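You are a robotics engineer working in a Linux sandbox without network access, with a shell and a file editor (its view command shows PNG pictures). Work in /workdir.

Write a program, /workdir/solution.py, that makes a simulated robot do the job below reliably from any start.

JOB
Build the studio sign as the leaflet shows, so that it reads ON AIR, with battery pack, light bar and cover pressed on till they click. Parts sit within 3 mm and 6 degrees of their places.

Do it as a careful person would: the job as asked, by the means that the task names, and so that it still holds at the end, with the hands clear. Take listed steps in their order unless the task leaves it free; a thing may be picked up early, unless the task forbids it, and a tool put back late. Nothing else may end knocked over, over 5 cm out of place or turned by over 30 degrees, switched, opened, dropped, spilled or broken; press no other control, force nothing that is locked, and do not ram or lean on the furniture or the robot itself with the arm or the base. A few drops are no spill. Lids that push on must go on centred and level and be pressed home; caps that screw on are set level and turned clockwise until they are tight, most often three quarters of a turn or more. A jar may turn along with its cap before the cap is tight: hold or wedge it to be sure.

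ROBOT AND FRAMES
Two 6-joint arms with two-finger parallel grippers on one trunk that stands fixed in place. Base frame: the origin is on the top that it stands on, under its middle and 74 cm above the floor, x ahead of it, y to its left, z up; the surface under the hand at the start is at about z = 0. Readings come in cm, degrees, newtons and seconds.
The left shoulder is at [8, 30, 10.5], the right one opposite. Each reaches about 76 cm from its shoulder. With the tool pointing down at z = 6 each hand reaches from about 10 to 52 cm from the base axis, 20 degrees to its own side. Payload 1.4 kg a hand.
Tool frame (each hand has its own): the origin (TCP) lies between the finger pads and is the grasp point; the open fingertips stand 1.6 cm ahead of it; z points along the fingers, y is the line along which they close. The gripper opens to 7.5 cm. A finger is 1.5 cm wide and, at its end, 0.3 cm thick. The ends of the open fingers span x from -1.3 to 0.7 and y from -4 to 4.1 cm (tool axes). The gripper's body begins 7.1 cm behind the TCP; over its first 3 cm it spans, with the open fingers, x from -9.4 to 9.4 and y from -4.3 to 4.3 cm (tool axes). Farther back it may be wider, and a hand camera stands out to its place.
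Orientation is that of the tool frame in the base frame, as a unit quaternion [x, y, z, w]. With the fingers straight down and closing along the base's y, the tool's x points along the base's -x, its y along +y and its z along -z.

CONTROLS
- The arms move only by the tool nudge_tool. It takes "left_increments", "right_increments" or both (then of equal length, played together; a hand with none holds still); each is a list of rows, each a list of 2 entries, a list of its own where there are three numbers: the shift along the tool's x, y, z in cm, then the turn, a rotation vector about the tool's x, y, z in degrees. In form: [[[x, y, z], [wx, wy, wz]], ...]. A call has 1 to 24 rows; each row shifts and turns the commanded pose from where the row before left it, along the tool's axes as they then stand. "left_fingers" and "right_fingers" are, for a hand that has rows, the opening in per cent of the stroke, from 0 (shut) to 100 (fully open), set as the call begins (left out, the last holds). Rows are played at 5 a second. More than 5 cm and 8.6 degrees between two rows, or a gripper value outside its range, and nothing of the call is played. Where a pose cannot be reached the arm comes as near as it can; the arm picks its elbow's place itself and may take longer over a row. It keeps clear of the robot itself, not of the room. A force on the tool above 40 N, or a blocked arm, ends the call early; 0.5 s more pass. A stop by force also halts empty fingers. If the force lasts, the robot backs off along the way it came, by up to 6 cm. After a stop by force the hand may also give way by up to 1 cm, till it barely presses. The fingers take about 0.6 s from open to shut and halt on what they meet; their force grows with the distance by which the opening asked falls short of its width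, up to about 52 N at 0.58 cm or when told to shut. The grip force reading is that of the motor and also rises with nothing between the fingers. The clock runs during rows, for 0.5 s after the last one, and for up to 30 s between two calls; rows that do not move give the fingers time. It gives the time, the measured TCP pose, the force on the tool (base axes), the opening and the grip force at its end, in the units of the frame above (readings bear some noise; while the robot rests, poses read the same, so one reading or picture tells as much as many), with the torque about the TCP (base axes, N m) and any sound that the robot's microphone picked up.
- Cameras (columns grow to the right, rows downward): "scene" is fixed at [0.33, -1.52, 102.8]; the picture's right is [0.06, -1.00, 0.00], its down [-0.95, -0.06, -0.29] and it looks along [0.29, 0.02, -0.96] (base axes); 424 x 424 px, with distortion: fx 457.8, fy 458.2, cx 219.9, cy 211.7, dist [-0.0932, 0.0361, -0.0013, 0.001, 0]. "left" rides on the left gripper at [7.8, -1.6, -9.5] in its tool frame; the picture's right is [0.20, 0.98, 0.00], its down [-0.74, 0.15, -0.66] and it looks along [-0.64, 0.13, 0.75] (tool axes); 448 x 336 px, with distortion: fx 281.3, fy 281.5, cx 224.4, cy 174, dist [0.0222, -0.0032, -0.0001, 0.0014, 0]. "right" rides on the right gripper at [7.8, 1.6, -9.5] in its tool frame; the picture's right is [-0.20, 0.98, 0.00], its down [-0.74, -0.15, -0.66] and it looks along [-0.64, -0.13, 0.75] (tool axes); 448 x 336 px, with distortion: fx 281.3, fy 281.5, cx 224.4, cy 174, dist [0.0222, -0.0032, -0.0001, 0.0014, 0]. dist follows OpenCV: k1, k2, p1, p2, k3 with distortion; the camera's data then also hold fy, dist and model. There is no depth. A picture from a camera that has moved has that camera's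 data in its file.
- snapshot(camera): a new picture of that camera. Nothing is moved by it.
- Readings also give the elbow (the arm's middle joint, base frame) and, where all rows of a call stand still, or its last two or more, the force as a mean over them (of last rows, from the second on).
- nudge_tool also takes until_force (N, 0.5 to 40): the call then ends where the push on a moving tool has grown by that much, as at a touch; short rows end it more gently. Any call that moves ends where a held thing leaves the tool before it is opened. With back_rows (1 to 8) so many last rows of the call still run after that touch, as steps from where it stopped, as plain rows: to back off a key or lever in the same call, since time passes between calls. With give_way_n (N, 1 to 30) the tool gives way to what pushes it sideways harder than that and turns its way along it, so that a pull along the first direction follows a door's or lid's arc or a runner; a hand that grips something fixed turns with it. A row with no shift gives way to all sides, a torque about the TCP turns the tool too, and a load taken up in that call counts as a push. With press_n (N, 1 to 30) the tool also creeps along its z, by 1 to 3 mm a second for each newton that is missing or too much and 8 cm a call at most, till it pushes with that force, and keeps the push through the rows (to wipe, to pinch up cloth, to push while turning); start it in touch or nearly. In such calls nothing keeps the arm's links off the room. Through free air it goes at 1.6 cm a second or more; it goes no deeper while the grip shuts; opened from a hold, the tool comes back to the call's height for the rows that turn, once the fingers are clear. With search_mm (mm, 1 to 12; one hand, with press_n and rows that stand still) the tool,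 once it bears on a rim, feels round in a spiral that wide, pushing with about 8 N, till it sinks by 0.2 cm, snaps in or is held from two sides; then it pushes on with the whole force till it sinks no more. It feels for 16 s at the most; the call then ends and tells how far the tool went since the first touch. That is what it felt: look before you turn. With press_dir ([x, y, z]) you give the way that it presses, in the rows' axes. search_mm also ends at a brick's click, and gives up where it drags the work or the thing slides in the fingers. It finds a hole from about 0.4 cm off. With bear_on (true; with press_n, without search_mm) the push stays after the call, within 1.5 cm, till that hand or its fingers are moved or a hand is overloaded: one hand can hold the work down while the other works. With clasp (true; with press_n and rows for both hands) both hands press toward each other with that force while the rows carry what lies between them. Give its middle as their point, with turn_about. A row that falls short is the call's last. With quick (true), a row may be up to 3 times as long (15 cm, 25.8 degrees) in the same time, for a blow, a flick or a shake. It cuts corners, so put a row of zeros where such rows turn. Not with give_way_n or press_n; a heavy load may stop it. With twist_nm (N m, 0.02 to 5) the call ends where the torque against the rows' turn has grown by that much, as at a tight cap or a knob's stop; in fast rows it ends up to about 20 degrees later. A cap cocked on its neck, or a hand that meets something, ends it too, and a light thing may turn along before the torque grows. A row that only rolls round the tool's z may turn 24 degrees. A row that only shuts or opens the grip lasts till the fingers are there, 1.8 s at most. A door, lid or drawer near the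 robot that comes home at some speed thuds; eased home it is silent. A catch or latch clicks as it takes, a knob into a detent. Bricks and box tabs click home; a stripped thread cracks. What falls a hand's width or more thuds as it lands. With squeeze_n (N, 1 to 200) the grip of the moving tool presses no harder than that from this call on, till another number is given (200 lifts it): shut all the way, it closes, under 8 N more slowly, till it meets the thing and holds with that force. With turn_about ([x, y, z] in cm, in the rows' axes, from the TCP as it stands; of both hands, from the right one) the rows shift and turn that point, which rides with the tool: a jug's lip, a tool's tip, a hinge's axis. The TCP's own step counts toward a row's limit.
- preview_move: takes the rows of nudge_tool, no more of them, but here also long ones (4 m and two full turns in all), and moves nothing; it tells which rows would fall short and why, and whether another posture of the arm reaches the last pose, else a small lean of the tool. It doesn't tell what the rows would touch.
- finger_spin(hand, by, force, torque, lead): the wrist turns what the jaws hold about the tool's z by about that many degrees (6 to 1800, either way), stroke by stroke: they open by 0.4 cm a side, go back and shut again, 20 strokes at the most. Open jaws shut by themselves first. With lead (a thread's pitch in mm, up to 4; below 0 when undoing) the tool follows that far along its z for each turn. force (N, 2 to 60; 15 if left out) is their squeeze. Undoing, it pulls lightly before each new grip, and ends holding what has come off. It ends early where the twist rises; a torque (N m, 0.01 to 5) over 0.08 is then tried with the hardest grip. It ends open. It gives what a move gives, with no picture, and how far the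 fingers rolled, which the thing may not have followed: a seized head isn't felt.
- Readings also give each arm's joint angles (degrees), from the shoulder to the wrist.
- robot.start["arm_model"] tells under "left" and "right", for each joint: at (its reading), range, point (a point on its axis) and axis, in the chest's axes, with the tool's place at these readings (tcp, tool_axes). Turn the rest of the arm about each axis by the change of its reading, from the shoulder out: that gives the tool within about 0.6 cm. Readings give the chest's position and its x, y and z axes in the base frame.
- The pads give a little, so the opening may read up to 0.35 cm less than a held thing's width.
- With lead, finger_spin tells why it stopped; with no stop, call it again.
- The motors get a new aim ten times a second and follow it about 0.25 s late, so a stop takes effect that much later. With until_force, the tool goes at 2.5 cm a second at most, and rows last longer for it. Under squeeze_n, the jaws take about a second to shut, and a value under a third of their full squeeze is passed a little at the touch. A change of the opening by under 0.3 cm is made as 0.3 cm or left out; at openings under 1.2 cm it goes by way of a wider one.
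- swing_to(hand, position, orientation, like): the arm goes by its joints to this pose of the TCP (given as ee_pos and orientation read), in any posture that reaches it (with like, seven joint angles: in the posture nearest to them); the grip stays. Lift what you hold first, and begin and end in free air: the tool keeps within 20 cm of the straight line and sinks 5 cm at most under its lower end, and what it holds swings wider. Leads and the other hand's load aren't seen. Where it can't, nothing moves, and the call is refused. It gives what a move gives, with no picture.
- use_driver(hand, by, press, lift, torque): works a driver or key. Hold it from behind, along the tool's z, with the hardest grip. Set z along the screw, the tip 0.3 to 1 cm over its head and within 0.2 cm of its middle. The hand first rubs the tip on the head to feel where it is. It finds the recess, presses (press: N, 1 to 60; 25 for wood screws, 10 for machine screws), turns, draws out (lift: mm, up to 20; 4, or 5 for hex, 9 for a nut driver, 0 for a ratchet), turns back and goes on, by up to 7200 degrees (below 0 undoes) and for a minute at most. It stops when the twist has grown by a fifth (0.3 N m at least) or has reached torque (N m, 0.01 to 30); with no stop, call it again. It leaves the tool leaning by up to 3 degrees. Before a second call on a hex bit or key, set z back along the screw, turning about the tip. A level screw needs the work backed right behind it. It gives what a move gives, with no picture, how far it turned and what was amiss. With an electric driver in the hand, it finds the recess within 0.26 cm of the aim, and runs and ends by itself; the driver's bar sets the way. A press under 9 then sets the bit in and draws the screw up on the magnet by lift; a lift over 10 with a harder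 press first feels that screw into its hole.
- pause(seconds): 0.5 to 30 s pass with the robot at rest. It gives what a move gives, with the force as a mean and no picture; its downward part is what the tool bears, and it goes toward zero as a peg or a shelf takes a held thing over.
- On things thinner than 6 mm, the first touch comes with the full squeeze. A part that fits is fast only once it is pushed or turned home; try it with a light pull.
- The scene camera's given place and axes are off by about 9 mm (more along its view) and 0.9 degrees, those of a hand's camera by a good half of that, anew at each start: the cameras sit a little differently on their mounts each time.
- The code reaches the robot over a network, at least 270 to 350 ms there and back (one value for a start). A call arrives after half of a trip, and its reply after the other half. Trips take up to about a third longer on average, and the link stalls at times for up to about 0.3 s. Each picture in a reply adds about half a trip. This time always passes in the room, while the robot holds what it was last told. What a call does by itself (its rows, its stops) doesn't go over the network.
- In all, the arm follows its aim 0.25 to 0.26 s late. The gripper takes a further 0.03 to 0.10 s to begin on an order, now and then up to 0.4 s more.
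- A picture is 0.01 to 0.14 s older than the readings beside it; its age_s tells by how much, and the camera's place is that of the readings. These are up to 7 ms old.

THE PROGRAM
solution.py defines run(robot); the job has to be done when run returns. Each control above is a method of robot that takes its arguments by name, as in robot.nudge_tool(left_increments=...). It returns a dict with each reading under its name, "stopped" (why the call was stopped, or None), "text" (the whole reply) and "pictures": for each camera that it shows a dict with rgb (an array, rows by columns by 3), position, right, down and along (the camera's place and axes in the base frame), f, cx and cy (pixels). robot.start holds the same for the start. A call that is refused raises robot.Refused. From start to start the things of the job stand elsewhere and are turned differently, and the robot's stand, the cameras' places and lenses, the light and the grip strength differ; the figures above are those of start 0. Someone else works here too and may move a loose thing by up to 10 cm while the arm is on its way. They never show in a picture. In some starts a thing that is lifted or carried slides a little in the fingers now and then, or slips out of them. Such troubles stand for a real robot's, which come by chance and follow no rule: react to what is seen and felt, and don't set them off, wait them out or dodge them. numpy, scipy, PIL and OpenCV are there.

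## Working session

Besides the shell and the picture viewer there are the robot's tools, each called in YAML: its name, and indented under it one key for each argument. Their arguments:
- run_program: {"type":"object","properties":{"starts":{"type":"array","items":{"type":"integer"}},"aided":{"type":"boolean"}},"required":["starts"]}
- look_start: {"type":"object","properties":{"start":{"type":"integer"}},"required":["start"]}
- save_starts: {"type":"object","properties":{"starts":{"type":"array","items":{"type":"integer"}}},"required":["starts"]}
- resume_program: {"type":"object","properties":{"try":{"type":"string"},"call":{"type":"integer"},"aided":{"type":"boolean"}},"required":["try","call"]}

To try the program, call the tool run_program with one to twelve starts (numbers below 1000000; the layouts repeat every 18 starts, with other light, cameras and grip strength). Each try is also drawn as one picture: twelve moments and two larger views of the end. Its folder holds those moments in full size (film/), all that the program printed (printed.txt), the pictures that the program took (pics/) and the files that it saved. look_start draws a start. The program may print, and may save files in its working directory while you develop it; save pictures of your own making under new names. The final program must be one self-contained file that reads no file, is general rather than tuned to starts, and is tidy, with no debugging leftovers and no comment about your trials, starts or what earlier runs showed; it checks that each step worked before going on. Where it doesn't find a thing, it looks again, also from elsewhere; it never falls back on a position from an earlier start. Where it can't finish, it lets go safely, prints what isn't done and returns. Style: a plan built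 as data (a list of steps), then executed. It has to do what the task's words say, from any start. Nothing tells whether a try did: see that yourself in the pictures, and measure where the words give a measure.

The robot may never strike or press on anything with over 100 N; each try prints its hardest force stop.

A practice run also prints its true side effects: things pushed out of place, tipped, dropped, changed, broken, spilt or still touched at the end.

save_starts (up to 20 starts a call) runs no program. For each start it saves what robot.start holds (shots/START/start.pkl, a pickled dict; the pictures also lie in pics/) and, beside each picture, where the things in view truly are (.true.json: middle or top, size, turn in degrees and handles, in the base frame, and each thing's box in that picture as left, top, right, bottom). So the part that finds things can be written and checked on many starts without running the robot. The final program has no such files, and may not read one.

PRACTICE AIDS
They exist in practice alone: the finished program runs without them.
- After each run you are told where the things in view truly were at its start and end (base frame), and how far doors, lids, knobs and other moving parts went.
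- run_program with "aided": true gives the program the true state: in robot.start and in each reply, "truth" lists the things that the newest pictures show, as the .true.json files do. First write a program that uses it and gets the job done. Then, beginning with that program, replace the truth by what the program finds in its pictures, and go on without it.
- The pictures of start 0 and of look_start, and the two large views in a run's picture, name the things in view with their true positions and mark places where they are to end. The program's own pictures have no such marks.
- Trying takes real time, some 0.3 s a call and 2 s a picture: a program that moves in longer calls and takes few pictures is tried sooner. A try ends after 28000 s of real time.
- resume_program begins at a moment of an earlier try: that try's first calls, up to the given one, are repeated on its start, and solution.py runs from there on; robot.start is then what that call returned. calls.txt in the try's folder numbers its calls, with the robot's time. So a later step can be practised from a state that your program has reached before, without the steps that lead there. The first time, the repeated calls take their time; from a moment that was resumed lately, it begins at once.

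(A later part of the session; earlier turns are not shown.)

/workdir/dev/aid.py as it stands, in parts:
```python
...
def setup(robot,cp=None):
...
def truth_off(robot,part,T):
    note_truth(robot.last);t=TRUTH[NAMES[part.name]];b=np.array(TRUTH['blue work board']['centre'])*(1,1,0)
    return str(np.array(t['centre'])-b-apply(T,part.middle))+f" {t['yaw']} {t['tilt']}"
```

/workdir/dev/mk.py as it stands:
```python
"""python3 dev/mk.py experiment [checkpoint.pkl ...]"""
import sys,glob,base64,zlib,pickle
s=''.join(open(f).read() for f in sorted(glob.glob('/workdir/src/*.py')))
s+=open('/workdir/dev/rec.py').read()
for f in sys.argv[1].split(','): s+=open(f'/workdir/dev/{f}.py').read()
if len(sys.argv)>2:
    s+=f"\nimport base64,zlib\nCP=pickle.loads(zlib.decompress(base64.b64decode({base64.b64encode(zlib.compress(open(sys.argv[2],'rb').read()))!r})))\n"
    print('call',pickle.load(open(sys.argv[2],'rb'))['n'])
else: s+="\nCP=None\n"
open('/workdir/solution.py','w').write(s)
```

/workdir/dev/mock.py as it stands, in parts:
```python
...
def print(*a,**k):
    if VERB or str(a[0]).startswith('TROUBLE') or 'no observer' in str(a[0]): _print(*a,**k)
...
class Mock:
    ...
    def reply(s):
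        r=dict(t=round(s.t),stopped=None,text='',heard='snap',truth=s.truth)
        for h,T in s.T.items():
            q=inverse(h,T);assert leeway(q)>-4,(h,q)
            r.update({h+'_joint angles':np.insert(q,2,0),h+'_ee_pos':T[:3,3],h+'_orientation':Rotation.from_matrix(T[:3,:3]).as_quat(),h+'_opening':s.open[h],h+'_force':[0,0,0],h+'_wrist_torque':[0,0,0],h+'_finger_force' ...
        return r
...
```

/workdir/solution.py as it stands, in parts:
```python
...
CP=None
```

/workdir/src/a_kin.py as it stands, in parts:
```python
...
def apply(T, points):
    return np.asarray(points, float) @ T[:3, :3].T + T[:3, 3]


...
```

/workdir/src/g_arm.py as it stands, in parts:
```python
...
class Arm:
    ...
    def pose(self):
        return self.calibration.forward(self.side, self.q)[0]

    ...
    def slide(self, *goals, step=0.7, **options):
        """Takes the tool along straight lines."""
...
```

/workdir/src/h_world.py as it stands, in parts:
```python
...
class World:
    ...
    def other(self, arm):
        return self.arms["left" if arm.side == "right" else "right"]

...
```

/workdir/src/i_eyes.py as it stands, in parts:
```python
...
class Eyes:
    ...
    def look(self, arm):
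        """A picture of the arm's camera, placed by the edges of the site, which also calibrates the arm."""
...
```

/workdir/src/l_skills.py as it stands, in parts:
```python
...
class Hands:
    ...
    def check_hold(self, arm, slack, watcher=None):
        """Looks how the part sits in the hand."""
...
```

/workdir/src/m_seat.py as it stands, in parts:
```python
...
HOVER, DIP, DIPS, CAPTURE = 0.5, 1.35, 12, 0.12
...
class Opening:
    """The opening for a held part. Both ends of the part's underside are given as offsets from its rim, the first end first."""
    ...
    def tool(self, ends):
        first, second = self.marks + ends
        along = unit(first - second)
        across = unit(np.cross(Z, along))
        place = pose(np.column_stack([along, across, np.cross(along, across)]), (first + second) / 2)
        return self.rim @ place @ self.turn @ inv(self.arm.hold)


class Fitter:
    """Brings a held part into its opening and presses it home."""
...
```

```bash
cd /workdir; sed -n 1846,1960p runs/019_start1/solution.py; cat src/d_view.py
```

```text
# ---------------------------------------------------------------- fitting the parts into the sign

HOVER, SINK, ENTERED = 0.6, 0.7, 0.3
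FLEX = 0.017
PRESSES = (15, 21, 27)
REACHES = (0.25, 0.3, 0.35, 0.4, 0.45, 0.5, 0.55, 0.6)
ZIGZAG = [reach * (-1) ** k * Y for k, reach in enumerate(REACHES)]
STAR = [reach * rot(Z, 153 * k) @ Y for k, reach in enumerate(np.repeat(REACHES[:6], 2))]


class Opening:
    """The opening for a held part. Both ends of the part's underside are given as offsets from its rim, the first end first."""

    def __init__(self, arm, seat, end):
        self.arm, self.half = arm, arm.part.shape.high[0]
        self.turn = np.eye(4) if end > 0 else HALF_TURN
        self.rim = shift(0, 0, arm.part.depth) @ seat @ self.turn
        self.marks = np.array([(self.half, 0, 0), (-self.half, 0, 0)])

    def ends(self):
        return apply(inv(self.rim) @ self.arm.pose() @ self.arm.hold @ self.turn, self.marks) - self.marks

    def tool(self, ends):
        first, second = self.marks + ends
        along = unit(first - second)
        across = unit(np.cross(Z, along))
        place = pose(np.column_stack([along, across, np.cross(along, across)]), (first + second) / 2)
        return self.rim @ place @ self.turn @ inv(self.arm.hold)


class Fitter:
    """Brings a held part into its opening and presses it home."""

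    def __init__(self, world, eyes, hands):
        self.world, self.eyes, self.hands = world, eyes, hands

    def height(self, arm, seat):
        """How far the highest corner of the held part's underside is above its seat."""
        return apply(arm.pose() @ arm.hold, underside(arm.part))[:, 2].max() - seat[2, 3]

    def rub(self, opening, aim, bearing, strokes):
        """Bears lightly on the rim with one end or both, and rubs about until they sink in; tells whether they did."""
        windup = 0.3
        for stroke in [*strokes, None]:
            ends = opening.ends()
            here = (ends - aim)[bearing].mean(0) * (1, 1, 0)
            print('     rub', bearing, ends.ravel(), 'w %.2f' % windup, opening.arm.reply[opening.arm.side + '_force'])
            if abs(here[1]) > 0.8 or stroke is None or ends[bearing, 2].mean() < -ENTERED:
                return abs(here[1]) < 0.55 and ends[bearing, 2].mean() < -ENTERED
            way = unit((stroke - here) * ((0, 1, 0) if strokes is ZIGZAG else 1) + 0.01 * stroke)
            start, goal = aim.copy(), aim.copy()
            start[bearing] += (here @ way) * way if strokes is ZIGZAG else here
            goal[bearing] += stroke + windup * way
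            opening.arm.slide(opening.tool(goal), start=opening.tool(start), step=0.2, touching=True)
            reached = (opening.ends() - aim)[bearing].mean(0)
            windup = np.clip(windup + 0.6 * (stroke - reached) @ way, 0, 1.5)

    def enter(self, arm, seat, watcher):
        """Brings the part a little way into its opening: a short part at once, a long one end by end."""
        part = arm.part
        in_slot = part.long and not part.on_pins
        first = np.array([(-0.35 * in_slot, 0, -SINK), (-0.35 * in_slot, 0, 0.9 if part.long else -SINK)])
        opening = max((Opening(arm, seat, end) for end in (1, -1)),
                      key=lambda o: min(6, leeway(arm.joints(o.tool(first)))) - np.linalg.norm(apply(o.rim, o.marks[0]) - o.tool(first)[:3, 3]) / 10)
        hover = first + (SINK + HOVER) * Z
        arm.slide(opening.tool(hover + 0.5 * Z), opening.tool(hover), step=0.5)
        self.hands.check_hold(arm, 0.15, watcher)
        self.disturb(arm)
        arm.slide(opening.tool(hover), opening.tool(first), step=0.3, touching=True)
        if not self.rub(opening, first, [0] if part.long else [0, 1], ZIGZAG if in_slot else STAR):
            return False
        if part.long:
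            found = opening.ends()[0] * (part.on_pins, 1, 0) + 0.45 * in_slot * X
            second = np.array([found - SINK * Z] * 2)
            arm.slide(opening.tool(second + [0 * Z, (SINK + HOVER) * Z]), opening.tool(second), step=0.25, touching=True)
            return self.rub(opening, second, [1], ZIGZAG)
        return True

    def debug(self, arm, seat, text, truth=False):
        place = arm.pose() @ arm.hold
        if truth:
            self.eyes.robot.snapshot(camera=arm.side)
            return print('  ', text, truth_off(self.eyes.robot, arm.part, seat), 'height %.2f' % self.height(arm, seat))
        print('  ', text, untwist(place @ inv(seat), place[:3, 3]), 'Fz', arm.reply[arm.side + '_force'][2])

    def lower(self, arm, seat):
        """Runs a tall part down between its rails."""
        for level in (5.5, 3, 1.5, -0.3):
            arm.slide(shift(0, 0, level) @ seat @ inv(arm.hold), step=0.45, touching=True)
            self.debug(arm, seat, f'lower {level}')
            if self.height(arm, seat) > max(level, 0) + 0.9:
                arm.slide(shift(0, 0, arm.part.depth + 2) @ seat @ inv(arm.hold), step=0.45)
                raise Trouble(f"the {arm.part.name} sticks on its way down")

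    def press(self, arm, point, forces):
        """Presses straight down, harder each time, until something clicks."""
        for force in forces:
            if not arm.clicked:
                arm.push(point, [-Z * force * share for share in (0.7, 0.9, 1, 1)])
                print('   press', force, arm.clicked, arm.reply[arm.side + '_force'])
        arm.relax()

    def press_with_fingertips(self, arm, part, seat):
        """Presses on the top of a part that stands in its opening."""
        top = apply(seat, (0, 0, part.shape.high[2]))
        tool = arm.pose()
        tool[:3, 3] += top - apply(tool, FINGERTIP)
        arm.slide(shift(0, 0, 2.2) @ tool)
        arm.fingers(0.3)
        self.eyes.look(arm)
        arm.slide(shift(0, 0, 1.4) @ tool)
        arm.settle(shift(0, 0, 1.4) @ tool, TIPS, 0.15, 2)
        arm.slide(tool, step=0.3, touching=True)
        self.press(arm, FINGERTIP, (6, *PRESSES, 32))
        arm.slide(shift(0, 0, 3) @ tool)


# ---------------------------------------------------------------- pictures

HEADINGS = 12


class View:
    """An undistorted picture with the pose of its camera (x right, y down, z along)."""

    def __init__(self, picture):
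        self.f = float(picture["f"])
        self.centre = np.array([picture["cx"], picture["cy"]], float)
        lens = np.array([[self.f, 0, picture["cx"]], [0, picture.get("fy", self.f), picture["cy"]], [0, 0, 1]])
        ideal = np.array([[self.f, 0, picture["cx"]], [0, self.f, picture["cy"]], [0, 0, 1]])
        rgb = np.asarray(picture["rgb"], np.float32)
        self.size = rgb.shape[1::-1]
        maps = cv2.initUndistortRectifyMap(lens, np.array(picture.get("dist", [0] * 5), float), None, ideal,
                                           self.size, cv2.CV_32FC1)
        self.rgb = cv2.GaussianBlur(cv2.remap(rgb, *maps, cv2.INTER_CUBIC, borderMode=cv2.BORDER_REPLICATE), (0, 0), 0.6)
        self.rgb = np.maximum(self.rgb, 0)
        tone = 25 * np.log(self.rgb + 40)
        grey = tone.mean(2, keepdims=True)
        self.tone = grey + 2 * cv2.GaussianBlur(tone - grey, (0, 0), 0.5)
        self.frame = (maps[0] > 2) & (maps[0] < self.size[0] - 3) & (maps[1] > 2) & (maps[1] < self.size[1] - 3)
        self.frame[[0, 1, -2, -1]] = False
        self.frame[:, [0, 1, -2, -1]] = False
        self.free = self.frame
        u, _, v = np.linalg.svd(np.column_stack([picture["right"], picture["down"], picture["along"]]))
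        self.T = pose(u @ v, picture["position"])
        self.ridge_maps = {}

    def project(self, points):
        local = (np.asarray(points, float) - self.T[:3, 3]) @ self.T[:3, :3]
        depth = local[..., 2:]
        return np.where(depth > 1, self.centre + self.f * local[..., :2] / np.maximum(depth, 1), -1e4)

    def rays(self, pixels):
        flat = (np.asarray(pixels, float) - self.centre) / self.f
        return np.concatenate([flat, np.ones_like(flat[..., :1])], -1) @ self.T[:3, :3].T

    def at_height(self, pixels, z):
        rays = self.rays(pixels)
        return self.T[:3, 3] + rays * ((z - self.T[2, 3]) / np.minimum(rays[..., 2:], -1e-3))

    def lookup(self, image, pixels):
        """Nearest pixels of an image; its border stands for all that lies outside."""
        u = np.clip(np.rint(pixels[..., 0]), 0, self.size[0] - 1).astype(np.intp)
        v = np.clip(np.rint(pixels[..., 1]), 0, self.size[1] - 1).astype(np.intp)
        return image[v, u]

    def sees(self, points):
        return self.lookup(self.free, self.project(points))

    def ridges(self, spread):
        """For each of HEADINGS normals, how near every pixel lies to an edge with that normal (0 to 1)."""
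        if spread not in self.ridge_maps:
            gx = cv2.Sobel(self.tone, cv2.CV_32F, 1, 0, scale=1 / 8)
            gy = cv2.Sobel(self.tone, cv2.CV_32F, 0, 1, scale=1 / 8)
            xx, xy, yy = [cv2.GaussianBlur((a * b).sum(2), (0, 0), 0.6) for a, b in ((gx, gx), (gx, gy), (gy, gy))]
            strength = np.sqrt(np.hypot(xx - yy, 2 * xy))
            angle = 0.5 * np.arctan2(2 * xy, xx - yy)
            u, v = np.meshgrid(*[np.arange(n, dtype=np.float32) for n in self.size])
            crest = self.free & (strength > 0.7)
            for s in (-1, 1):
                crest &= strength >= cv2.remap(strength, u + s * np.cos(angle), v + s * np.sin(angle), cv2.INTER_LINEAR)
            weight = crest * np.minimum(1, strength / 2.5)
            maps = []
            for k in range(HEADINGS):
                off = np.abs((angle - k * np.pi / HEADINGS + np.pi / 2) % np.pi - np.pi / 2)
                layer = (weight * np.clip(1.8 - off / 0.25, 0, 1)).astype(np.float32)
                maps.append(np.minimum(1, cv2.GaussianBlur(layer, (0, 0), spread) * 2.5 * spread))
            self.ridge_maps[spread] = np.array(maps)
        return self.ridge_maps[spread]

    def steps(self, pixels, normals, reach):
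        """The colour steps along each normal, at every half pixel within reach: exact offset and strength (0 for none)."""
        offsets = np.arange(-reach - 1.5, reach + 1.51, 0.5)
        line = pixels[:, None] + offsets[:, None] * normals[:, None]
        sideways = (normals[:, ::-1] * (1, -1))[:, None]
        profile = sum(cv2.remap(self.tone, (line + k * sideways).astype(np.float32), None, cv2.INTER_LINEAR,
                                borderMode=cv2.BORDER_REPLICATE) for k in (-1, 0, 1)) / 3
        slope = np.linalg.norm(profile[:, 4:] + profile[:, 3:-1] - profile[:, 1:-3] - profile[:, :-4], axis=2) / 3
        before, middle, after = slope[:, :-2], slope[:, 1:-1], slope[:, 2:]
        crest = (middle >= before) & (middle > after) & (middle > 0.55) & self.lookup(self.free, line[:, 3:-3])
        fine = 0.25 * (before - after) / np.minimum(before - 2 * middle + after, -1e-6)
        return offsets[3:-3] + np.clip(fine, -0.3, 0.3), crest * middle


def likeliest_steps(offsets, strengths, expected, reach):
    """For each expected offset, the likeliest step of every line: its offset and how far to trust it."""
    order = np.argsort(-strengths, axis=1)[:, :8]
    offsets, strengths = [np.take_along_axis(a, order, 1) for a in (offsets, strengths)]
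    near = np.exp(-0.5 * ((offsets[:, None] - np.reshape(expected, (-1, 1))) / (0.6 * reach)) ** 2)
    best = (near * (strengths / (strengths + 2))[:, None]).argmax(2)
    return np.take_along_axis(offsets, best, 1), np.minimum(1, np.take_along_axis(strengths, best, 1) / 2.5)


def agreement(miss, trust):
    return trust * np.exp(-0.5 * (miss / 0.8) ** 2)


def visible_edges(view, shape, T, others=()):
    """Indices of the shape's edge samples that the view shows; others are (shape, pose) pairs that may hide them."""
    eye = view.T[:3, 3]
    ray = apply(inv(T), eye) - shape.points
    ray /= np.linalg.norm(ray, axis=1, keepdims=True)
    a, b = (ray * shape.face_a).sum(1), (ray * shape.face_b).sum(1)
    keep = np.where(shape.sharp, np.maximum(a, b) > 0.02, a * b <= 0) & (np.abs((ray * shape.tangents).sum(1)) < 0.97)
    points = apply(T, shape.points)
    index = np.flatnonzero(keep & view.sees(points))
    for other, place in [(shape, T), *others]:
        if len(index):
            index = index[~other.hides(place, points[index], eye)]
    return index


def outline(view, points, tangents):
    """Pixels of edge points and the edges' normals in the picture."""
    pixels = view.project(points)
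    along = view.project(points + 0.02 * tangents) - pixels
    along /= np.linalg.norm(along, axis=-1, keepdims=True) + 1e-12
    return pixels, along[..., ::-1] * (1, -1)


def pixel_jacobian(view, points, normals, pivot):
    """How far edge points move along their normals (pixels) for a shift (cm) and a turn (degrees) about pivot."""
    local = (points - view.T[:3, 3]) @ view.T[:3, :3]
    slope = np.column_stack([normals, -(normals * local[:, :2]).sum(1) / local[:, 2]]) * (view.f / local[:, 2:])
    slope = slope @ view.T[:3, :3].T
    return np.hstack([slope, np.radians(np.cross(points - pivot, slope))])


def edge_evidence(view, points, tangents, reach, pivot):
    """Normal equations for moving the edges onto the picture's steps, and which samples lie on one already."""
    if len(points) == 0:
        return np.zeros((6, 6)), np.zeros(6), np.zeros(0)
    pixels, normals = outline(view, points, tangents)
    miss, trust = [a[:, 0] for a in likeliest_steps(*view.steps(pixels, normals, reach), 0, reach)]
    weight = trust / (1 + (miss / (0.3 * reach)) ** 2) ** 2
    J = pixel_jacobian(view, points, normals, pivot)
    return J.T @ (J * weight[:, None]), J.T @ (weight * miss), agreement(miss, trust)


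def edge_samples(views, shape, T, others=(), motion=np.eye(4)):
    """For each view, the points and tangents of the edges (shape at T) that it shows once the shape has made the motion."""
    found = []
    for view in views:
        index = visible_edges(view, shape, motion @ T, others)
        found.append((view, apply(T, shape.points[index]), shape.tangents[index] @ T[:3, :3].T))
    return found


def moved(samples, motion):
    return [(view, apply(motion, points), tangents @ motion[:3, :3].T) for view, points, tangents in samples]


def fit_motion(samples, pivot, covariance, reaches, motion=np.eye(4)):
    """The likeliest motion that lays edge samples on their pictures' steps, its normal equations and each sample's fit."""
    prior = np.linalg.inv(covariance)
    for reach in reaches:
        evidence = [edge_evidence(*sample, reach, pivot) for sample in moved(samples, motion)]
        H, g = sum(e[0] for e in evidence), sum(e[1] for e in evidence)
        so_far = untwist(motion, pivot)
        motion = twist(np.linalg.solve(H + prior, g - prior @ so_far), pivot) @ motion
    return motion, H, g + H @ so_far, np.concatenate([e[2] for e in evidence])


def twists(steps, pivot):
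    """The motions of many steps at once."""
    motions = np.tile(np.eye(4), (len(steps), 1, 1))
    motions[:, :3, :3] = Rotation.from_rotvec(steps[:, 3:], degrees=True).as_matrix()
    motions[:, :3, 3] = steps[:, :3] + pivot - motions[:, :3, :3] @ pivot
    return motions


def ridge_score(view, points, tangents, motions, spread):
    """Mean edge response of the points under each of many small motions."""
    _, normals = outline(view, points, tangents)
    heading = np.rint(np.arctan2(normals[:, 1], normals[:, 0]) / np.pi * HEADINGS).astype(np.intp) % HEADINGS
    points = np.vstack([points.T, np.ones(len(points))]).astype(np.float32)
    scores = []
    for some in np.array_split(motions, 1 + len(motions) // 2000):
        local = (inv(view.T) @ some)[:, :3].astype(np.float32) @ points
        scale = view.f / np.maximum(local[:, 2], 1)
        u = np.clip(local[:, 0] * scale + float(view.centre[0] + 0.5), 0, view.size[0] - 1).astype(np.intp)
        v = np.clip(local[:, 1] * scale + float(view.centre[1] + 0.5), 0, view.size[1] - 1).astype(np.intp)
        scores.append(view.ridges(spread)[heading, v, u].mean(1))
    return np.concatenate(scores)


def likely_motions(samples, pivot, covariance, pixels):
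    """Searches the motions that the covariance allows, up to about so many pixels; gives the best few and the grid's step."""
    samples = [(view, p[::1 + len(p) // 250], t[::1 + len(p) // 250]) for view, p, t in samples if len(p)]
    root = np.linalg.cholesky(covariance)
    J = np.vstack([pixel_jacobian(view, p, outline(view, p, t)[1], pivot) for view, p, t in samples]) @ root
    _, sigma, axes = np.linalg.svd(J / math.sqrt(len(J)), full_matrices=False)
    sigma = np.maximum(sigma, 1e-9)
    reach = np.minimum(3.4 * sigma, pixels)
    step = 1.5
    while np.prod(2 * (reach // step) + 1) > 160000:
        step *= 1.1
    grid = lattice(*[np.arange(-(r // step), r // step + 1) for r in reach])
    grid = grid[np.linalg.norm(grid * step / reach, axis=1) <= 1]
    motions = twists((grid * step / sigma) @ axes @ root.T, pivot)
    score = sum(len(p) * ridge_score(view, p, t, motions, round(step)) for view, p, t in samples) / len(J)
    score -= 0.003 * ((grid * step / sigma) ** 2).sum(1)
    best = []
    while len(best) < 4 + step and score.max() > -1:
        best.append(motions[score.argmax()])
        score[np.abs(grid - grid[score.argmax()]).max(1) <= 1] = -1
    return best, step


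def slid_motions(samples, motion, covariance):
    """Long edges fit anywhere along themselves: gives the motions slid along them that suit the other edges best."""
    tangents = np.vstack([t for _, _, t in samples])
    found = []
    for along in np.linalg.eigh(tangents.T @ tangents)[1].T[1:]:
        across = moved([(view, p[keep], t[keep]) for view, p, t in samples
                        for keep in [np.abs(t @ along) < 0.8] if keep.any()], motion)
        along = motion[:3, :3] @ along
        reach = min(4.0, 4 * math.sqrt(along @ covariance[:3, :3] @ along))
        slides = np.array([shift(s * along) for s in np.arange(-reach, reach, 0.04)])
        if across and reach > 0.15:
            score = sum(len(p) * ridge_score(view, p, t, slides, 1) for view, p, t in across)
            if np.linalg.norm(slides[score.argmax(), :3, 3]) > 0.1:
                found.append(slides[score.argmax()] @ motion)
    return found


def polished_motion(samples, pivot, covariance, motion, count=300, reach=12):
    """Neighbouring edges offer many fits a pixel or two apart: runs a crowd of linear fits and gives the best."""
    lines = [(view, p, *outline(view, p, t)) for view, p, t in moved(samples, motion) if len(p)]
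    J = np.vstack([pixel_jacobian(view, p, normals, pivot) for view, p, _, normals in lines])
    steps = [np.vstack(a) for a in zip(*[view.steps(pixels, normals, reach) for view, _, pixels, normals in lines])]
    offsets, trusts = [a.astype(np.float32).ravel() for a in likeliest_steps(*steps, np.arange(-reach, reach + 0.1, 0.5), 2)]
    middles = np.arange(len(J)) * (4 * reach + 1) + 2 * reach
    prior, so_far = np.linalg.inv(covariance), untwist(motion, pivot)
    crowd = np.vstack([np.random.default_rng(len(J)).multivariate_normal(
        np.zeros(6), np.linalg.inv(prior / 2 + J.T @ J / len(J) / pixels ** 2), count // 3) for pixels in (0.4, 0.8, 1.4)])
    J, outer = J.astype(np.float32), (J[:, :, None] * J[:, None]).reshape(-1, 36).astype(np.float32)
    for scale in (1.6, 1.3, 1.0, 0.8, 0.7, 0.7, None):
        slid = crowd.astype(np.float32) @ J.T
        index = middles + np.clip(np.rint(2 * slid), -2 * reach, 2 * reach).astype(np.intp)
        miss, trust, pull = offsets[index] - slid, trusts[index], (crowd + so_far) @ prior
        if scale:
            weight = trust / (1 + (miss / scale) ** 2) ** 2
            crowd += np.linalg.solve((weight @ outer).reshape(-1, 6, 6) + prior, ((weight * miss) @ J - pull)[..., None])[..., 0]
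    return twist(crowd[(agreement(miss, trust).sum(1) - 0.5 * (pull * (crowd + so_far)).sum(1)).argmax()], pivot) @ motion


def match_edges(sampler, pivot, covariance):
    """The motion that best lays a model on its pictures, and the samples with their fit (0 to 1).

    The sampler gives the edges that show after a motion. A coarse search is followed by finer ones round its result.
    """
    prior = np.linalg.inv(covariance)

    def merit(fit):
        step = untwist(fit[0], pivot)
        return fit[3].sum() - 0.5 * step @ prior @ step

    def fitted(starts, reaches):
        return [fit_motion(samples, pivot, covariance, reaches, start) for start in starts]

    motion, samples, coarse = np.eye(4), sampler(np.eye(4)), True
    for pixels in (200, 12, 12, 12, 12):
        if sum(len(points) for _, points, _ in samples) < 12:
            return motion, samples, np.zeros(1)
        best = stay = fitted([motion], (2, 2))[0]
        if coarse:
            starts, step = likely_motions(moved(samples, motion), pivot, covariance, pixels)
            best = max([best] + fitted([start @ motion for start in starts],
                                       [r for r in (8, 8, 6, 6, 4, 4) if r <= 2.7 * step] + [3, 2, 2]), key=merit)
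            coarse = step > 2.5
        best = max([best] + fitted(slid_motions(samples, best[0], covariance), (3, 3, 2, 2)), key=merit)
        best = max([best] + fitted([polished_motion(samples, pivot, covariance, best[0])], (2, 2)), key=merit)
        motion, samples = best[0], sampler(best[0])
        if merit(best) - merit(stay) < 0.01 * len(best[3]) and not coarse:
            break
    motion, _, _, fit = fitted([motion], (2, 2))[0]
    return motion, samples, fit if len(fit) >= 12 else np.zeros(1)


def cover(view, hulls, grow):
    """The pixels covered by convex bodies, each given by its corners."""
    mask = np.zeros(view.size[::-1], np.uint8)
    for hull in hulls:
        hull = np.asarray(hull, float)
        depth = (hull - view.T[:3, 3]) @ view.T[:3, 2] - 1.1
        cuts = [a + (b - a) * da / (da - db) for a, da in zip(hull, depth) for b, db in zip(hull, depth) if da > 0 > db]
        if depth.max() > 0:
            pixels = view.project(np.vstack([hull[depth > 0], *cuts]))
            corners = cv2.convexHull(np.rint(np.clip(pixels, -3e4, 3e4) * 8).astype(np.int32))
            cv2.fillConvexPoly(mask, corners, 1, shift=3)
    return cv2.dilate(mask, cv2.getStructuringElement(cv2.MORPH_ELLIPSE, (2 * grow + 1,) * 2)) > 0
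```

```bash
cd /workdir; sed -n '/== red panel/,$p' runs/020_start6/log.txt | cut -c1-190 | head -60
```

```text
== red panel
  locate red panel [0.76 0.76 0.76 0.76]
  pick fit 0.66 [-0.02  0.2  -0.06 -0.44  0.13 -0.44]
  closed 0.4 0.32 [-0.05 -0.07  0.11  0.61  0.31  0.26]
red panel right hand over 10.5 [ 0.71  0.   -0.71] 312.8
  hold 0.00 0.00 fit 0.81 [-0.23 -0.05 -0.16 -0.    0.18 -0.35] truth [ 0.14 -0.32 -0.23] 90.0 17
  hand-over fit 0.74 [-0.01 -0.12  0.09  0.12 -0.12 -0.  ]
  closed 0.4 0.35 [ 0.12 -0.19  0.2  -0.07  0.06 -1.38]
red panel left seat 5.3 [-0.71  0.   -0.71] 334.2
  hold 0.88 0.75 fit 0.74 [-0.44  0.06  1.27 -0.4  -2.98  0.54] truth [ 0.05  0.   -0.07] 91.0 1
checkpoint panel 168
  hold 0.84 0.79 fit 0.68 [-0.05 -0.04  0.04  0.29 -0.19 -0.23] truth [ 0.05 -0.05 -0.12] 91.0 3
   imposed [-0.15  0.   -0.2 ]
     dip [0] [ 0. -0.] [-0.61 -0.18 -0.28 -0.54 -0.25  1.6 ] [4.5, -9.4, 4.2]
     dip [0] [0.   0.06] [-0.52 -0.17 -0.26 -0.45 -0.35  1.59] [5.9, -8.5, 5.3]
     dip [0] [0.   0.06] [-0.48 -0.07 -0.23 -0.41 -0.41  1.55] [4.9, -8.4, 4.8]
     dip [0] [0.   0.12] [-0.44  0.08 -0.3  -0.37 -0.37  1.48] [5.5, -9.0, 5.2]
     dip [0] [0.   0.18] [-0.43  0.1  -0.3  -0.35 -0.49  1.45] [4.7, -8.9, 4.9]
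     dip [0] [0.   0.24] [-0.39  0.17 -0.19 -0.31 -0.52  1.53] [5.5, -9.0, 4.2]
     dip [0] [0.  0.3] [-0.23  0.2  -0.09 -0.16 -0.61  1.53] [4.8, -9.6, 4.9]
     dip [0] [ 0.   -0.06] [-0.38  0.33  0.02 -0.3  -0.22  1.76] [5.3, -9.0, 6.1]
     dip [0] [ 0.   -0.06] [-0.56  0.25 -0.08 -0.49 -0.05  1.72] [5.0, -9.5, 4.3]
     dip [0] [ 0.   -0.06] [-0.67  0.12 -0.05 -0.6   0.04  1.76] [4.7, -8.9, 4.9]
     dip [0] [ 0.  -0.3] [-0.84 -0.21 -0.05 -0.75  0.12  1.95] [6.4, -10.6, 4.9]
     dip [0] [ 0.   -0.06] [-0.69 -0.36 -0.08 -0.62 -0.14  1.78] [4.8, -10.5, 4.6]
   TRIAL 0 False 47s [ 0.32 -0.3   9.25] 89.0 4 height 10.40
  hold 0.86 0.77 fit 0.70 [ 0.09  0.15 -0.04 -0.03  1.01  0.03] truth [ 0.02 -0.02 -0.08] 90.0 2
   imposed [-0.13 -0.16  0.36]
     dip [0] [ 0. -0.] [-0.39 -0.1   0.04 -0.32 -0.16  1.88] [6.4, -9.7, 5.0]
     dip [0] [0.   0.06] [-0.55 -0.03 -0.19 -0.46 -0.25  1.83] [6.2, -10.3, 3.5]
     dip [0] [0.   0.12] [-0.45  0.01 -0.09 -0.37 -0.32  1.87] [5.5, -9.4, 3.1]
     dip [0] [0.   0.18] [-0.41  0.06 -0.13 -0.33 -0.41  1.78] [5.8, -9.8, 3.8]
     dip [0] [0.   0.24] [-0.43  0.13 -0.15 -0.34 -0.44  1.76] [6.2, -9.7, 3.7]
     dip [0] [ 0.   -0.24] [-0.5   0.19  0.01 -0.42 -0.18  1.9 ] [4.3, -10.2, 4.1]
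     dip [0] [ 0.   -0.24] [-0.48  0.    0.08 -0.4  -0.12  1.97] [5.2, -9.5, 3.8]
     dip [0] [ 0.   -0.24] [-0.51 -0.1   0.13 -0.42 -0.12  2.09] [6.2, -10.1, 4.5]
     dip [0] [ 0.  -0.3] [-0.61 -0.15  0.13 -0.53  0.04  2.08] [5.5, -10.4, 3.7]
     dip [0] [ 0.  -0.3] [-0.6  -0.23  0.12 -0.52  0.02  2.08] [6.0, -9.9, 3.4]
     dip [0] [0.  0.3] [-0.54 -0.31  0.03 -0.46 -0.36  1.94] [5.6, -9.2, 3.9]
     dip [0] [0.  0.3] [-0.65 -0.01 -0.04 -0.56 -0.4   1.9 ] [7.2, -9.7, 4.1]
   TRIAL 1 False 36s [ 0.22 -0.1   9.35] 90.0 4 height 10.52
  hold 0.87 0.77 fit 0.69 [ 0.23  0.1  -0.19  0.35  0.61  0.35] truth [ 0.1  -0.07 -0.11] 90.0 2
   imposed [-0.24  0.03 -0.99]
     dip [0] [ 0. -0.] [-0.48 -0.14 -0.2  -0.39 -0.03  1.73] [6.2, -9.3, 3.1]
     dip [0] [0.   0.06] [-0.53 -0.09 -0.26 -0.44 -0.07  1.73] [6.1, -10.5, 4.2]
     dip [0] [0.   0.12] [-0.53 -0.09 -0.29 -0.43 -0.15  1.84] [6.2, -10.1, 2.8]
     dip [0] [0.   0.12] [-0.54 -0.06 -0.3  -0.44 -0.16  1.86] [6.1, -9.1, 3.6]
     dip [0] [0.   0.12] [-0.51  0.01 -0.27 -0.4  -0.21  1.88] [5.7, -9.2, 3.5]
     dip [0] [0.   0.18] [-0.43  0.06 -0.22 -0.33 -0.29  1.91] [6.3, -10.7, 3.4]
     dip [0] [0.   0.24] [-0.32  0.15 -0.05 -0.22 -0.3   2.03] [5.4, -9.3, 4.2]
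     dip [0] [0.   0.24] [-0.41  0.22 -0.08 -0.3  -0.29  2.14] [6.3, -9.7, 3.5]
     dip [0] [ 0.  -0.3] [-0.52  0.17  0.02 -0.41  0.02  2.22] [5.8, -10.2, 3.7]
     dip [0] [ 0.  -0.3] [-0.59 -0.12 -0.02 -0.48 -0.03  2.23] [5.0, -9.4, 3.6]
     dip [0] [ 0.  -0.3] [-0.59 -0.23  0.02 -0.48  0.04  2.29] [5.0, -10.5, 4.0]
     dip [0] [ 0.   -0.36] [-0.57 -0.36  0.02 -0.46 -0.02  2.28] [5.7, -8.7, 3.2]
   TRIAL 2 False 37s [0.42 0.   9.35] 90.0 4 height 10.90
  hold 0.88 0.79 fit 0.76 [ 0.24  0.25 -0.02 -0.78  1.62 -0.61] truth [-0.   -0.02 -0.06] 91.0 2
   imposed [-0. -0. -0.]
     dip [0] [ 0. -0.] [-0.61 -0.09 -0.17 -0.54 -0.35  1.6 ] [6.8, -8.6, 2.7]
     dip [0] [0.   0.06] [-0.64 -0.05 -0.16 -0.57 -0.37  1.63] [5.8, -8.0, 2.9]
```

```bash
cd /workdir; for d in runs/019_start* runs/020_start*; do echo $d; grep -E "^==|TRIAL|result|TROUBLE" $d/log.txt | sed -n '/red panel/,$p' | cut -c1-110; done; ls runs/0{18,19,20}_*/cp_{panel,cover}.pkl
```

```text
runs/019_start1
== red panel
   TRIAL 0 False 43s [ 0.12 -0.3   8.15] 90.0 1 height 8.46
   TRIAL 1 True 25s [ 0.02 -0.2   8.05] 90.0 1 height 8.29
   TRIAL 2 True 9s [ 0.02 -0.2   7.85] 90.0 1 height 8.14
   TRIAL 3 True 13s [ 0.12 -0.2   7.95] 90.0 1 height 8.19
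  result False [0.12 0.   0.05] 90.0 0
== cover
TROUBLE the cover slipped out of the right hand
runs/019_start12
runs/019_start3
runs/019_start6
== red panel
   TRIAL 0 False 15s [ 1.02 -0.3   7.85] 92.0 4 height 8.94
   TRIAL 1 False 24s [ 1.32 -0.1   7.75] 92.0 5 height 8.96
   TRIAL 2 False 17s [-0.58 -0.2   7.95] 87.0 3 height 8.88
   TRIAL 3 False 16s [ 1.22 -0.5   7.45] 92.0 3 height 8.60
   TRIAL 4 False 15s [ 1.12 -0.4   7.75] 93.0 4 height 8.87
   TRIAL 5 False 16s [ 1.02 -0.4   7.85] 92.0 3 height 8.92
   TRIAL 6 False 12s [ 0.72 -0.4   8.05] 92.0 3 height 9.03
   TRIAL 7 False 15s [ 0.62 -0.4   8.25] 93.0 2 height 9.18
TROUBLE a straight move is out of reach
runs/020_start12
runs/020_start14
runs/020_start4
runs/020_start6
== red panel
   TRIAL 0 False 47s [ 0.32 -0.3   9.25] 89.0 4 height 10.40
   TRIAL 1 False 36s [ 0.22 -0.1   9.35] 90.0 4 height 10.52
   TRIAL 2 False 37s [0.42 0.   9.35] 90.0 4 height 10.90
   TRIAL 3 False 37s [ 0.42 -0.3   9.35] 91.0 4 height 10.48
   TRIAL 4 False 38s [ 0.32 -0.3   9.45] 91.0 4 height 10.65
   TRIAL 5 False 38s [ 0.22 -0.4   9.35] 91.0 6 height 10.85
runs/018_start1/cp_panel.pkl
runs/018_start3/cp_cover.pkl
runs/018_start3/cp_panel.pkl
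runs/018_start6/cp_panel.pkl
runs/019_start1/cp_panel.pkl
runs/019_start6/cp_panel.pkl
runs/020_start6/cp_panel.pklls: cannot access 'runs/019_*/cp_cover.pkl': No such file or directory
ls: cannot access 'runs/020_*/cp_cover.pkl': No such file or directory
```

```bash
cd /workdir; cat dev/common.py dev/sv.py dev/mv.py dev/off.py; cat src/e_hand.py; grep -n "def slide" -A14 runs/019_start1/solution.py
```

```text
import sys,time;sys.path.insert(0,'/workdir/dev')
from mont import *
import os
for f in sorted(os.listdir('/workdir/src')):
    if f[0] in os.environ.get('MODS','abcdefghijklmnopqrstuvwxyz'): exec(open(f'/workdir/src/{f}').read())
from scipy.optimize import least_squares
np.set_printoptions(precision=2,suppress=True,linewidth=200)
def overlay(v,items,s=2,box=None,col=(255,255,0),g=1.3):
    im=(255*np.clip(v.rgb/255,0,1)**(1/g)).astype(np.uint8);im[~v.free]//=2
    x0,y0,x1,y1=box or (0,0,*v.size)
    im=cv2.warpAffine(im,np.array([[s,0,-s*x0],[0,s,-s*y0]],float),(int((x1-x0)*s),int((y1-y0)*s)),flags=cv2.INTER_CUBIC)
    for k,(sh,T) in enumerate(items):
        i=visible_edges(v,sh,T,[o for j,o in enumerate(items) if j!=k])
        for p in v.project(apply(T,sh.points[i])): cv2.circle(im,tuple(np.rint((p-(x0,y0))*s*4).astype(int)),3 if s<3 else 5,col,-1,cv2.LINE_AA,2)
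    return im
def views(run):
    out=[]
    for f in sorted(glob.glob(f'/workdir/runs/{run}/v*.pkl')):
        d=pickle.load(open(f,'rb'));v=View(d['picture']);v.__dict__.update({k:x for k,x in d.items() if k!='free'})
        v.free=np.unpackbits(d['free'])[:v.size[0]*v.size[1]].reshape(v.size[::-1])>0;out.append(v)
    return out
RUNS=sorted(os.path.basename(d) for d in glob.glob('/workdir/runs/010*'))
__name__='x';exec(open('/workdir/dev/plantest.py').read())
PARTS={p.name:p for p in make_parts()}
V=views(sys.argv[1]);sc=float(sys.argv[2]);cols=int(sys.argv[3]);ims=[]
for i in sys.argv[4:]:
    v=V[int(i)];it=[(SITE,np.eye(4))]+[(PARTS[n].shape,T) for n,T in {**getattr(v,'parts',{}),**getattr(v,'held',{})}.items()]
    im=overlay(v,it,sc);cv2.putText(im,f"{i} {getattr(v,'side','')} c{getattr(v,'call',0)} {v.fit:.2f}",(4,18),0,.6,(0,255,255),2);ims.append(im)
mont(ims,cols,'/workdir/v/m.png')
import sys,numpy as np
np.set_printoptions(precision=2,suppress=True,linewidth=200)
a,b=int(sys.argv[2]),int(sys.argv[3])
for l in open(f'/workdir/runs/{sys.argv[1]}/moves.txt'):
    n,s,k,t,q0,g,q,h0,h,l0,l1,F,M=eval(l)
    if a<=n<=b: print(n,s[0],k,'q',np.round(q,0),'req',np.array(g)-q0,'miss',np.array(q)-g,'F',F)
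"""offline world from a checkpoint"""
import sys,os,pickle,time
sys.path.insert(0,'/workdir/dev');os.makedirs('/tmp/off',exist_ok=True);os.chdir('/tmp/off')
import glob
for f in sorted(glob.glob('/workdir/src/*.py')): exec(open(f).read())
exec(open('/workdir/dev/rec.py').read());exec(open('/workdir/dev/aid.py').read());print=_print
class R0:
    start=pickle.load(open('/workdir/shots/0/start.pkl','rb'));Refused=Exception
def load(run,tag): return setup(R0(),pickle.load(open(f'/workdir/runs/{run}/cp_{tag}.pkl','rb')))


# ---------------------------------------------------------------- the gripper as its own camera sees it

STROKE = 7.5
FINGER = {"tip out": (0.53, 0.26, 1.67), "tip in": (0.48, 0.0, 1.62), "tip far": (-0.78, -0.03, 1.5),
          "knee": (0.54, 0.75, -1.09), "flank": (0.545, 1.62, -3.17), "shoulder": (0.54, 2.1, -4.29),
          "root in": (0.66, 0.35, -6.05), "root far": (-7.49, 0.37, -6.05),
          "heel": (0.54, 2.5, -5.3), "root out": (0.66, 2.65, -6.2)}
FINGER_HULLS = (("tip out", "tip in", "tip far", "knee", "root in", "root far"),
                ("knee", "flank", "shoulder", "heel", "root out", "root in", "root far"))


def nominal_mount(side):
    s = SIDE[side]
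    u, _, v = np.linalg.svd([[0.2029 * s, -0.7387, -0.6428], [0.9792, 0.153 * s, 0.1332 * s], [0, -0.6564, 0.7544]])
    return pose(u @ v, (7.79, -1.61 * s, -9.49))


def finger_point(name, sign, opening):
    x, y, z = FINGER[name]
    return np.array([x, sign * (y + opening / 2), z])


def finger_outline(mount, opening):
    """Points and tangents (tool frame) on the silhouette of both fingers."""
    points, tangents = [], []
    for sign in (-1, 1):
        lines = [("tip out", "knee", 7, 1), ("knee", "flank", 7, 1), ("flank", "shoulder", 7, 1),
                 ("tip out", "tip in", 2, 1)]
        beyond = sign * mount[1, 3] - opening / 2
        if beyond < -0.6:
            lines += [("tip in", "tip far", 3, 1), ("tip far", "root far", 14, 0.62)]
        if beyond > 0.5:
            lines += [("tip in", "root in", 12, 0.82)]
        for a, b, n, share in lines:
            a, b = finger_point(a, sign, opening), finger_point(b, sign, opening)
            points += [a + (b - a) * share * (i + 1) / (n + 1) for i in range(n)]
            tangents += [unit(b - a)] * n
    return np.array(points), np.array(tangents)


def finger_hulls(opening):
    return [[finger_point(name, sign, opening) for name in names] for sign in (-1, 1) for names in FINGER_HULLS]


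def gripper_mask(view, mount, opening):
    """The pixels that the camera's own gripper covers."""
    hulls = finger_hulls(opening)
    hulls += [lattice((front, -6), span, (-6.05, -8.5))
              for front, span in ((0.66, (opening / 2 - 3.6, opening / 2 + 2.6)), (-1.2, (-opening / 2 - 2.7, 4)))]
    return cover(view, [apply(view.T @ inv(mount), hull) for hull in hulls], 3)


def fit_mount(side, shots):
    """The camera's true pose in the tool frame, from (view, opening) pairs that show the fingers, and its merit."""
    mount = nominal_mount(side)
    for view, _ in shots:
        view.T = mount
    samples = [(view, *finger_outline(mount, opening)) for view, opening in shots]
    motion, _, fit = match_edges(lambda _: samples, mount[:3, 3], 0.5 ** 2 * np.eye(6))
    return inv(motion) @ mount, fit.mean()
1101:    def slide(self, *goals, step=0.7, start=None, **options):
1102-        """Takes the tool along straight lines."""
1103-        tools = [self.pose() if start is None else start]
1104-        for goal in goals:
1105-            distance, angle = gap(tools[-1], goal)
1106-            n = max(1, math.ceil(max(distance / step, angle / (4 * step))))
1107-            tools += [blend(tools[-1], goal, (i + 1) / n) for i in range(n)]
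1108-        postures = self.joints(np.array(tools[1:]))
1109-        if leeway(postures).min() < -2:
1110-            raise Trouble("a straight move is out of reach")
1111-        if not self.follow(postures, **options):
1112-            raise Trouble(f"the {self.side} arm was stopped: {self.hitch}")
1113-
1114-    def settle(self, goal, points, tolerance, tries=5):
1115-        """Brings points (tool frame) to where the goal pose has them, moving as few joints as will do."""
```

```bash
cd /workdir; cat > dev/e11.py <<'E'
def run(robot):
    robot,w,e,pl,h,more=setup(robot,CP);f=Fitter(w,e,h)
    arm=w.arms[more['side']];seat=more['seat'];watcher=w.other(arm);part=arm.part
    hover = np.array([(0, 0, HOVER), (0, 0, HOVER + 1.0)]) - 0.2 * X
    for end in (1,-1):
        o=Opening(arm,seat,end)
        print('end',end,apply(o.rim,o.marks),o.tool(hover)[:3,3],arm.q)
        arm.slide(o.tool(hover+0.5*Z),step=.5);h.check_hold(arm,.15,watcher)
        for y in (0,.15,-.15):
            ends=hover+y*Y
            arm.slide(o.tool(ends+.3*Z),o.tool(ends),step=.3);print('hover',o.ends().ravel());e.look(watcher);print(truth_off(robot,part,arm.pose()@arm.hold))
            arm.slide(o.tool(ends-DIP*Z),step=.3,touching=True);print('dip',o.ends().ravel(),arm.reply[arm.side+'_force']);e.look(watcher);print(truth_off(robot,part,arm.pose()@arm.hold))
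            arm.slide(o.tool(ends+.5*Z),step=.3)
E
python3 dev/mk.py aid,e11 runs/020_start6/cp_panel.pkl
```

```text
call 168
```

resume_program:
  try: "020_start6"
  call: 168
  aided: true

```text
start 6: the program crashed; ended at 383 s after 18 calls; force stops 0; side effects: sign panel is still touched; picture: runs/021_start6/film.png
truly, at the start (base frame, cm): o-shaped letter middle [32.4, -6.3, 3.5], turned 153.0 degrees; n-shaped letter middle [41.0, 4.5, 3.5], turned -99.0 degrees; a-shaped letter middle [48.2, 3.0, 3.5], turned 33.0 degrees; i-shaped letter middle [35.5, 7.0, 3.5], turned -90.0 degrees; r-shaped letter middle [12.3, 5.6, 2.9], turned 94.0 degrees; red panel middle [35.5, -42.3, 4.9], turned 0.0 degrees; light bar middle [45.1, -16.9, 1.3], turned 110.0 degrees; battery pack middle [42.7, -36.9, 2.0], turned 78.0 degrees; sign cover middle [35.5, -53.5, 1.9], turned 0.0 degrees; headphone amp middle [48.0, 31.5, 3.7], turned -90.0 degrees; blue lead middle [33.4, 29.5, 0.3]; blue work board middle [35.5, -24.0, 1.3], turned -90.0 degrees; sign plinth middle [29.1, -24.0, 6.1], turned -90.0 degrees; field recorder middle [48.0, 18.5, 3.1], turned -90.0 degrees; purple lead middle [25.5, 29.5, 0.3]; blue plug middle [35.6, 44.5, 0.7], turned 0.0 degrees
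truly, at the end (base frame, cm): o-shaped letter middle [32.4, -6.3, 3.5], turned 153.0 degrees; n-shaped letter middle [41.0, 4.5, 3.5], turned -99.0 degrees; a-shaped letter middle [48.2, 3.0, 3.5], turned 33.0 degrees; i-shaped letter middle [35.5, 7.0, 3.5], turned -90.0 degrees; r-shaped letter middle [12.3, 5.6, 2.9], turned 94.0 degrees; red panel middle [27.4, -24.1, 15.8], turned 90.0 degrees; light bar middle [28.8, -24.0, 3.3], turned -90.0 degrees; battery pack middle [32.1, -24.0, 3.6], turned -89.0 degrees; sign cover middle [35.5, -53.5, 1.9], turned 0.0 degrees; sign plinth middle [29.2, -24.0, 6.1], turned -90.0 degrees; blue work board middle [35.5, -24.0, 1.3], turned -90.0 degrees; studio sign leaflet middle [61.6, -28.5, 13.3], turned -90.0 degrees; purple t-shirt middle [36.3, -71.2, 4.4], its own corners (two of the hem, then the upper outer ends) [[35.5, -61.8, 0.3], [38.1, -72.2, 0.2], [23.4, -63.1, 1.2], [42.2, -64.3, 0.1]], the middle of its top edge [33.1, -82.2, 0.5], 12% lying open
Traceback (most recent call last):
  File "solution.py", line 2102, in run
    arm.slide(o.tool(hover+0.5*Z),step=.5);h.check_hold(arm,.15,watcher)
    ~~~~~~~~~^^^^^^^^^^^^^^^^^^^^^^^^^^^^^
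  File "solution.py", line 1110, in slide
    raise Trouble("a straight move is out of reach")
<run_path>.Trouble: a straight move is out of reach
```

```bash
cd /workdir; cut -c1-200 runs/021_start6/log.txt; ls runs/021_start6/v*; python3 dev/sv.py 021_start6 2 2 2 3
```

```text
end 1 [[ -8.32  11.35  10.82]
 [ -8.32 -11.35  10.82]] [-8.3   5.12 19.88] [ 62.93  40.64  36.86  60.51  71.47 -20.51]
  hold 0.85 0.77 fit 0.69 [-0.16 -0.09 -0.07  0.67 -0.11 -0.53] truth [ 0.09 -0.01 -0.2 ] 91.0 2
hover [-0.04 -0.11  0.52 -0.02 -0.13  1.34]
[ 0.19 -0.02 -0.2 ] 90.0 2
dip [-0.64 -0.09 -0.41 -0.6  -0.01  0.93] [6.2, -10.2, 4.3]
[ 0.22  0.07 -0.22] 90.0 3
hover [-0.24 -0.07  0.69 -0.22 -0.13  1.74]
[ 0.24  0.13 -0.38] 90.0 2
dip [-0.67 -0.17 -0.02 -0.61 -0.2   1.71] [6.9, -7.6, 4.8]
[ 0.21  0.12 -0.3 ] 90.0 4
hover [-0.14  0.05  0.88 -0.11  0.01  1.87]
[ 0.16  0.14 -0.54] 90.0 2
dip [-0.74  0.01 -0.36 -0.69  0.28  1.09] [4.8, -9.9, 5.3]
[ 0.15  0.14 -0.33] 89.0 3
end -1 [[ -8.32 -11.35  10.82]
 [ -8.32  11.35  10.82]] [-8.33  4.85 20.17] [ 62.62  35.88  47.34  54.42  70.74 -21.74]
runs/021_start6/v000.pkl
runs/021_start6/v001.pkl
runs/021_start6/v002.pkl
runs/021_start6/v003.pkl
runs/021_start6/v004.pkl
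runs/021_start6/v005.pkl
runs/021_start6/v006.pkl
runs/021_start6/v007.pkl
```

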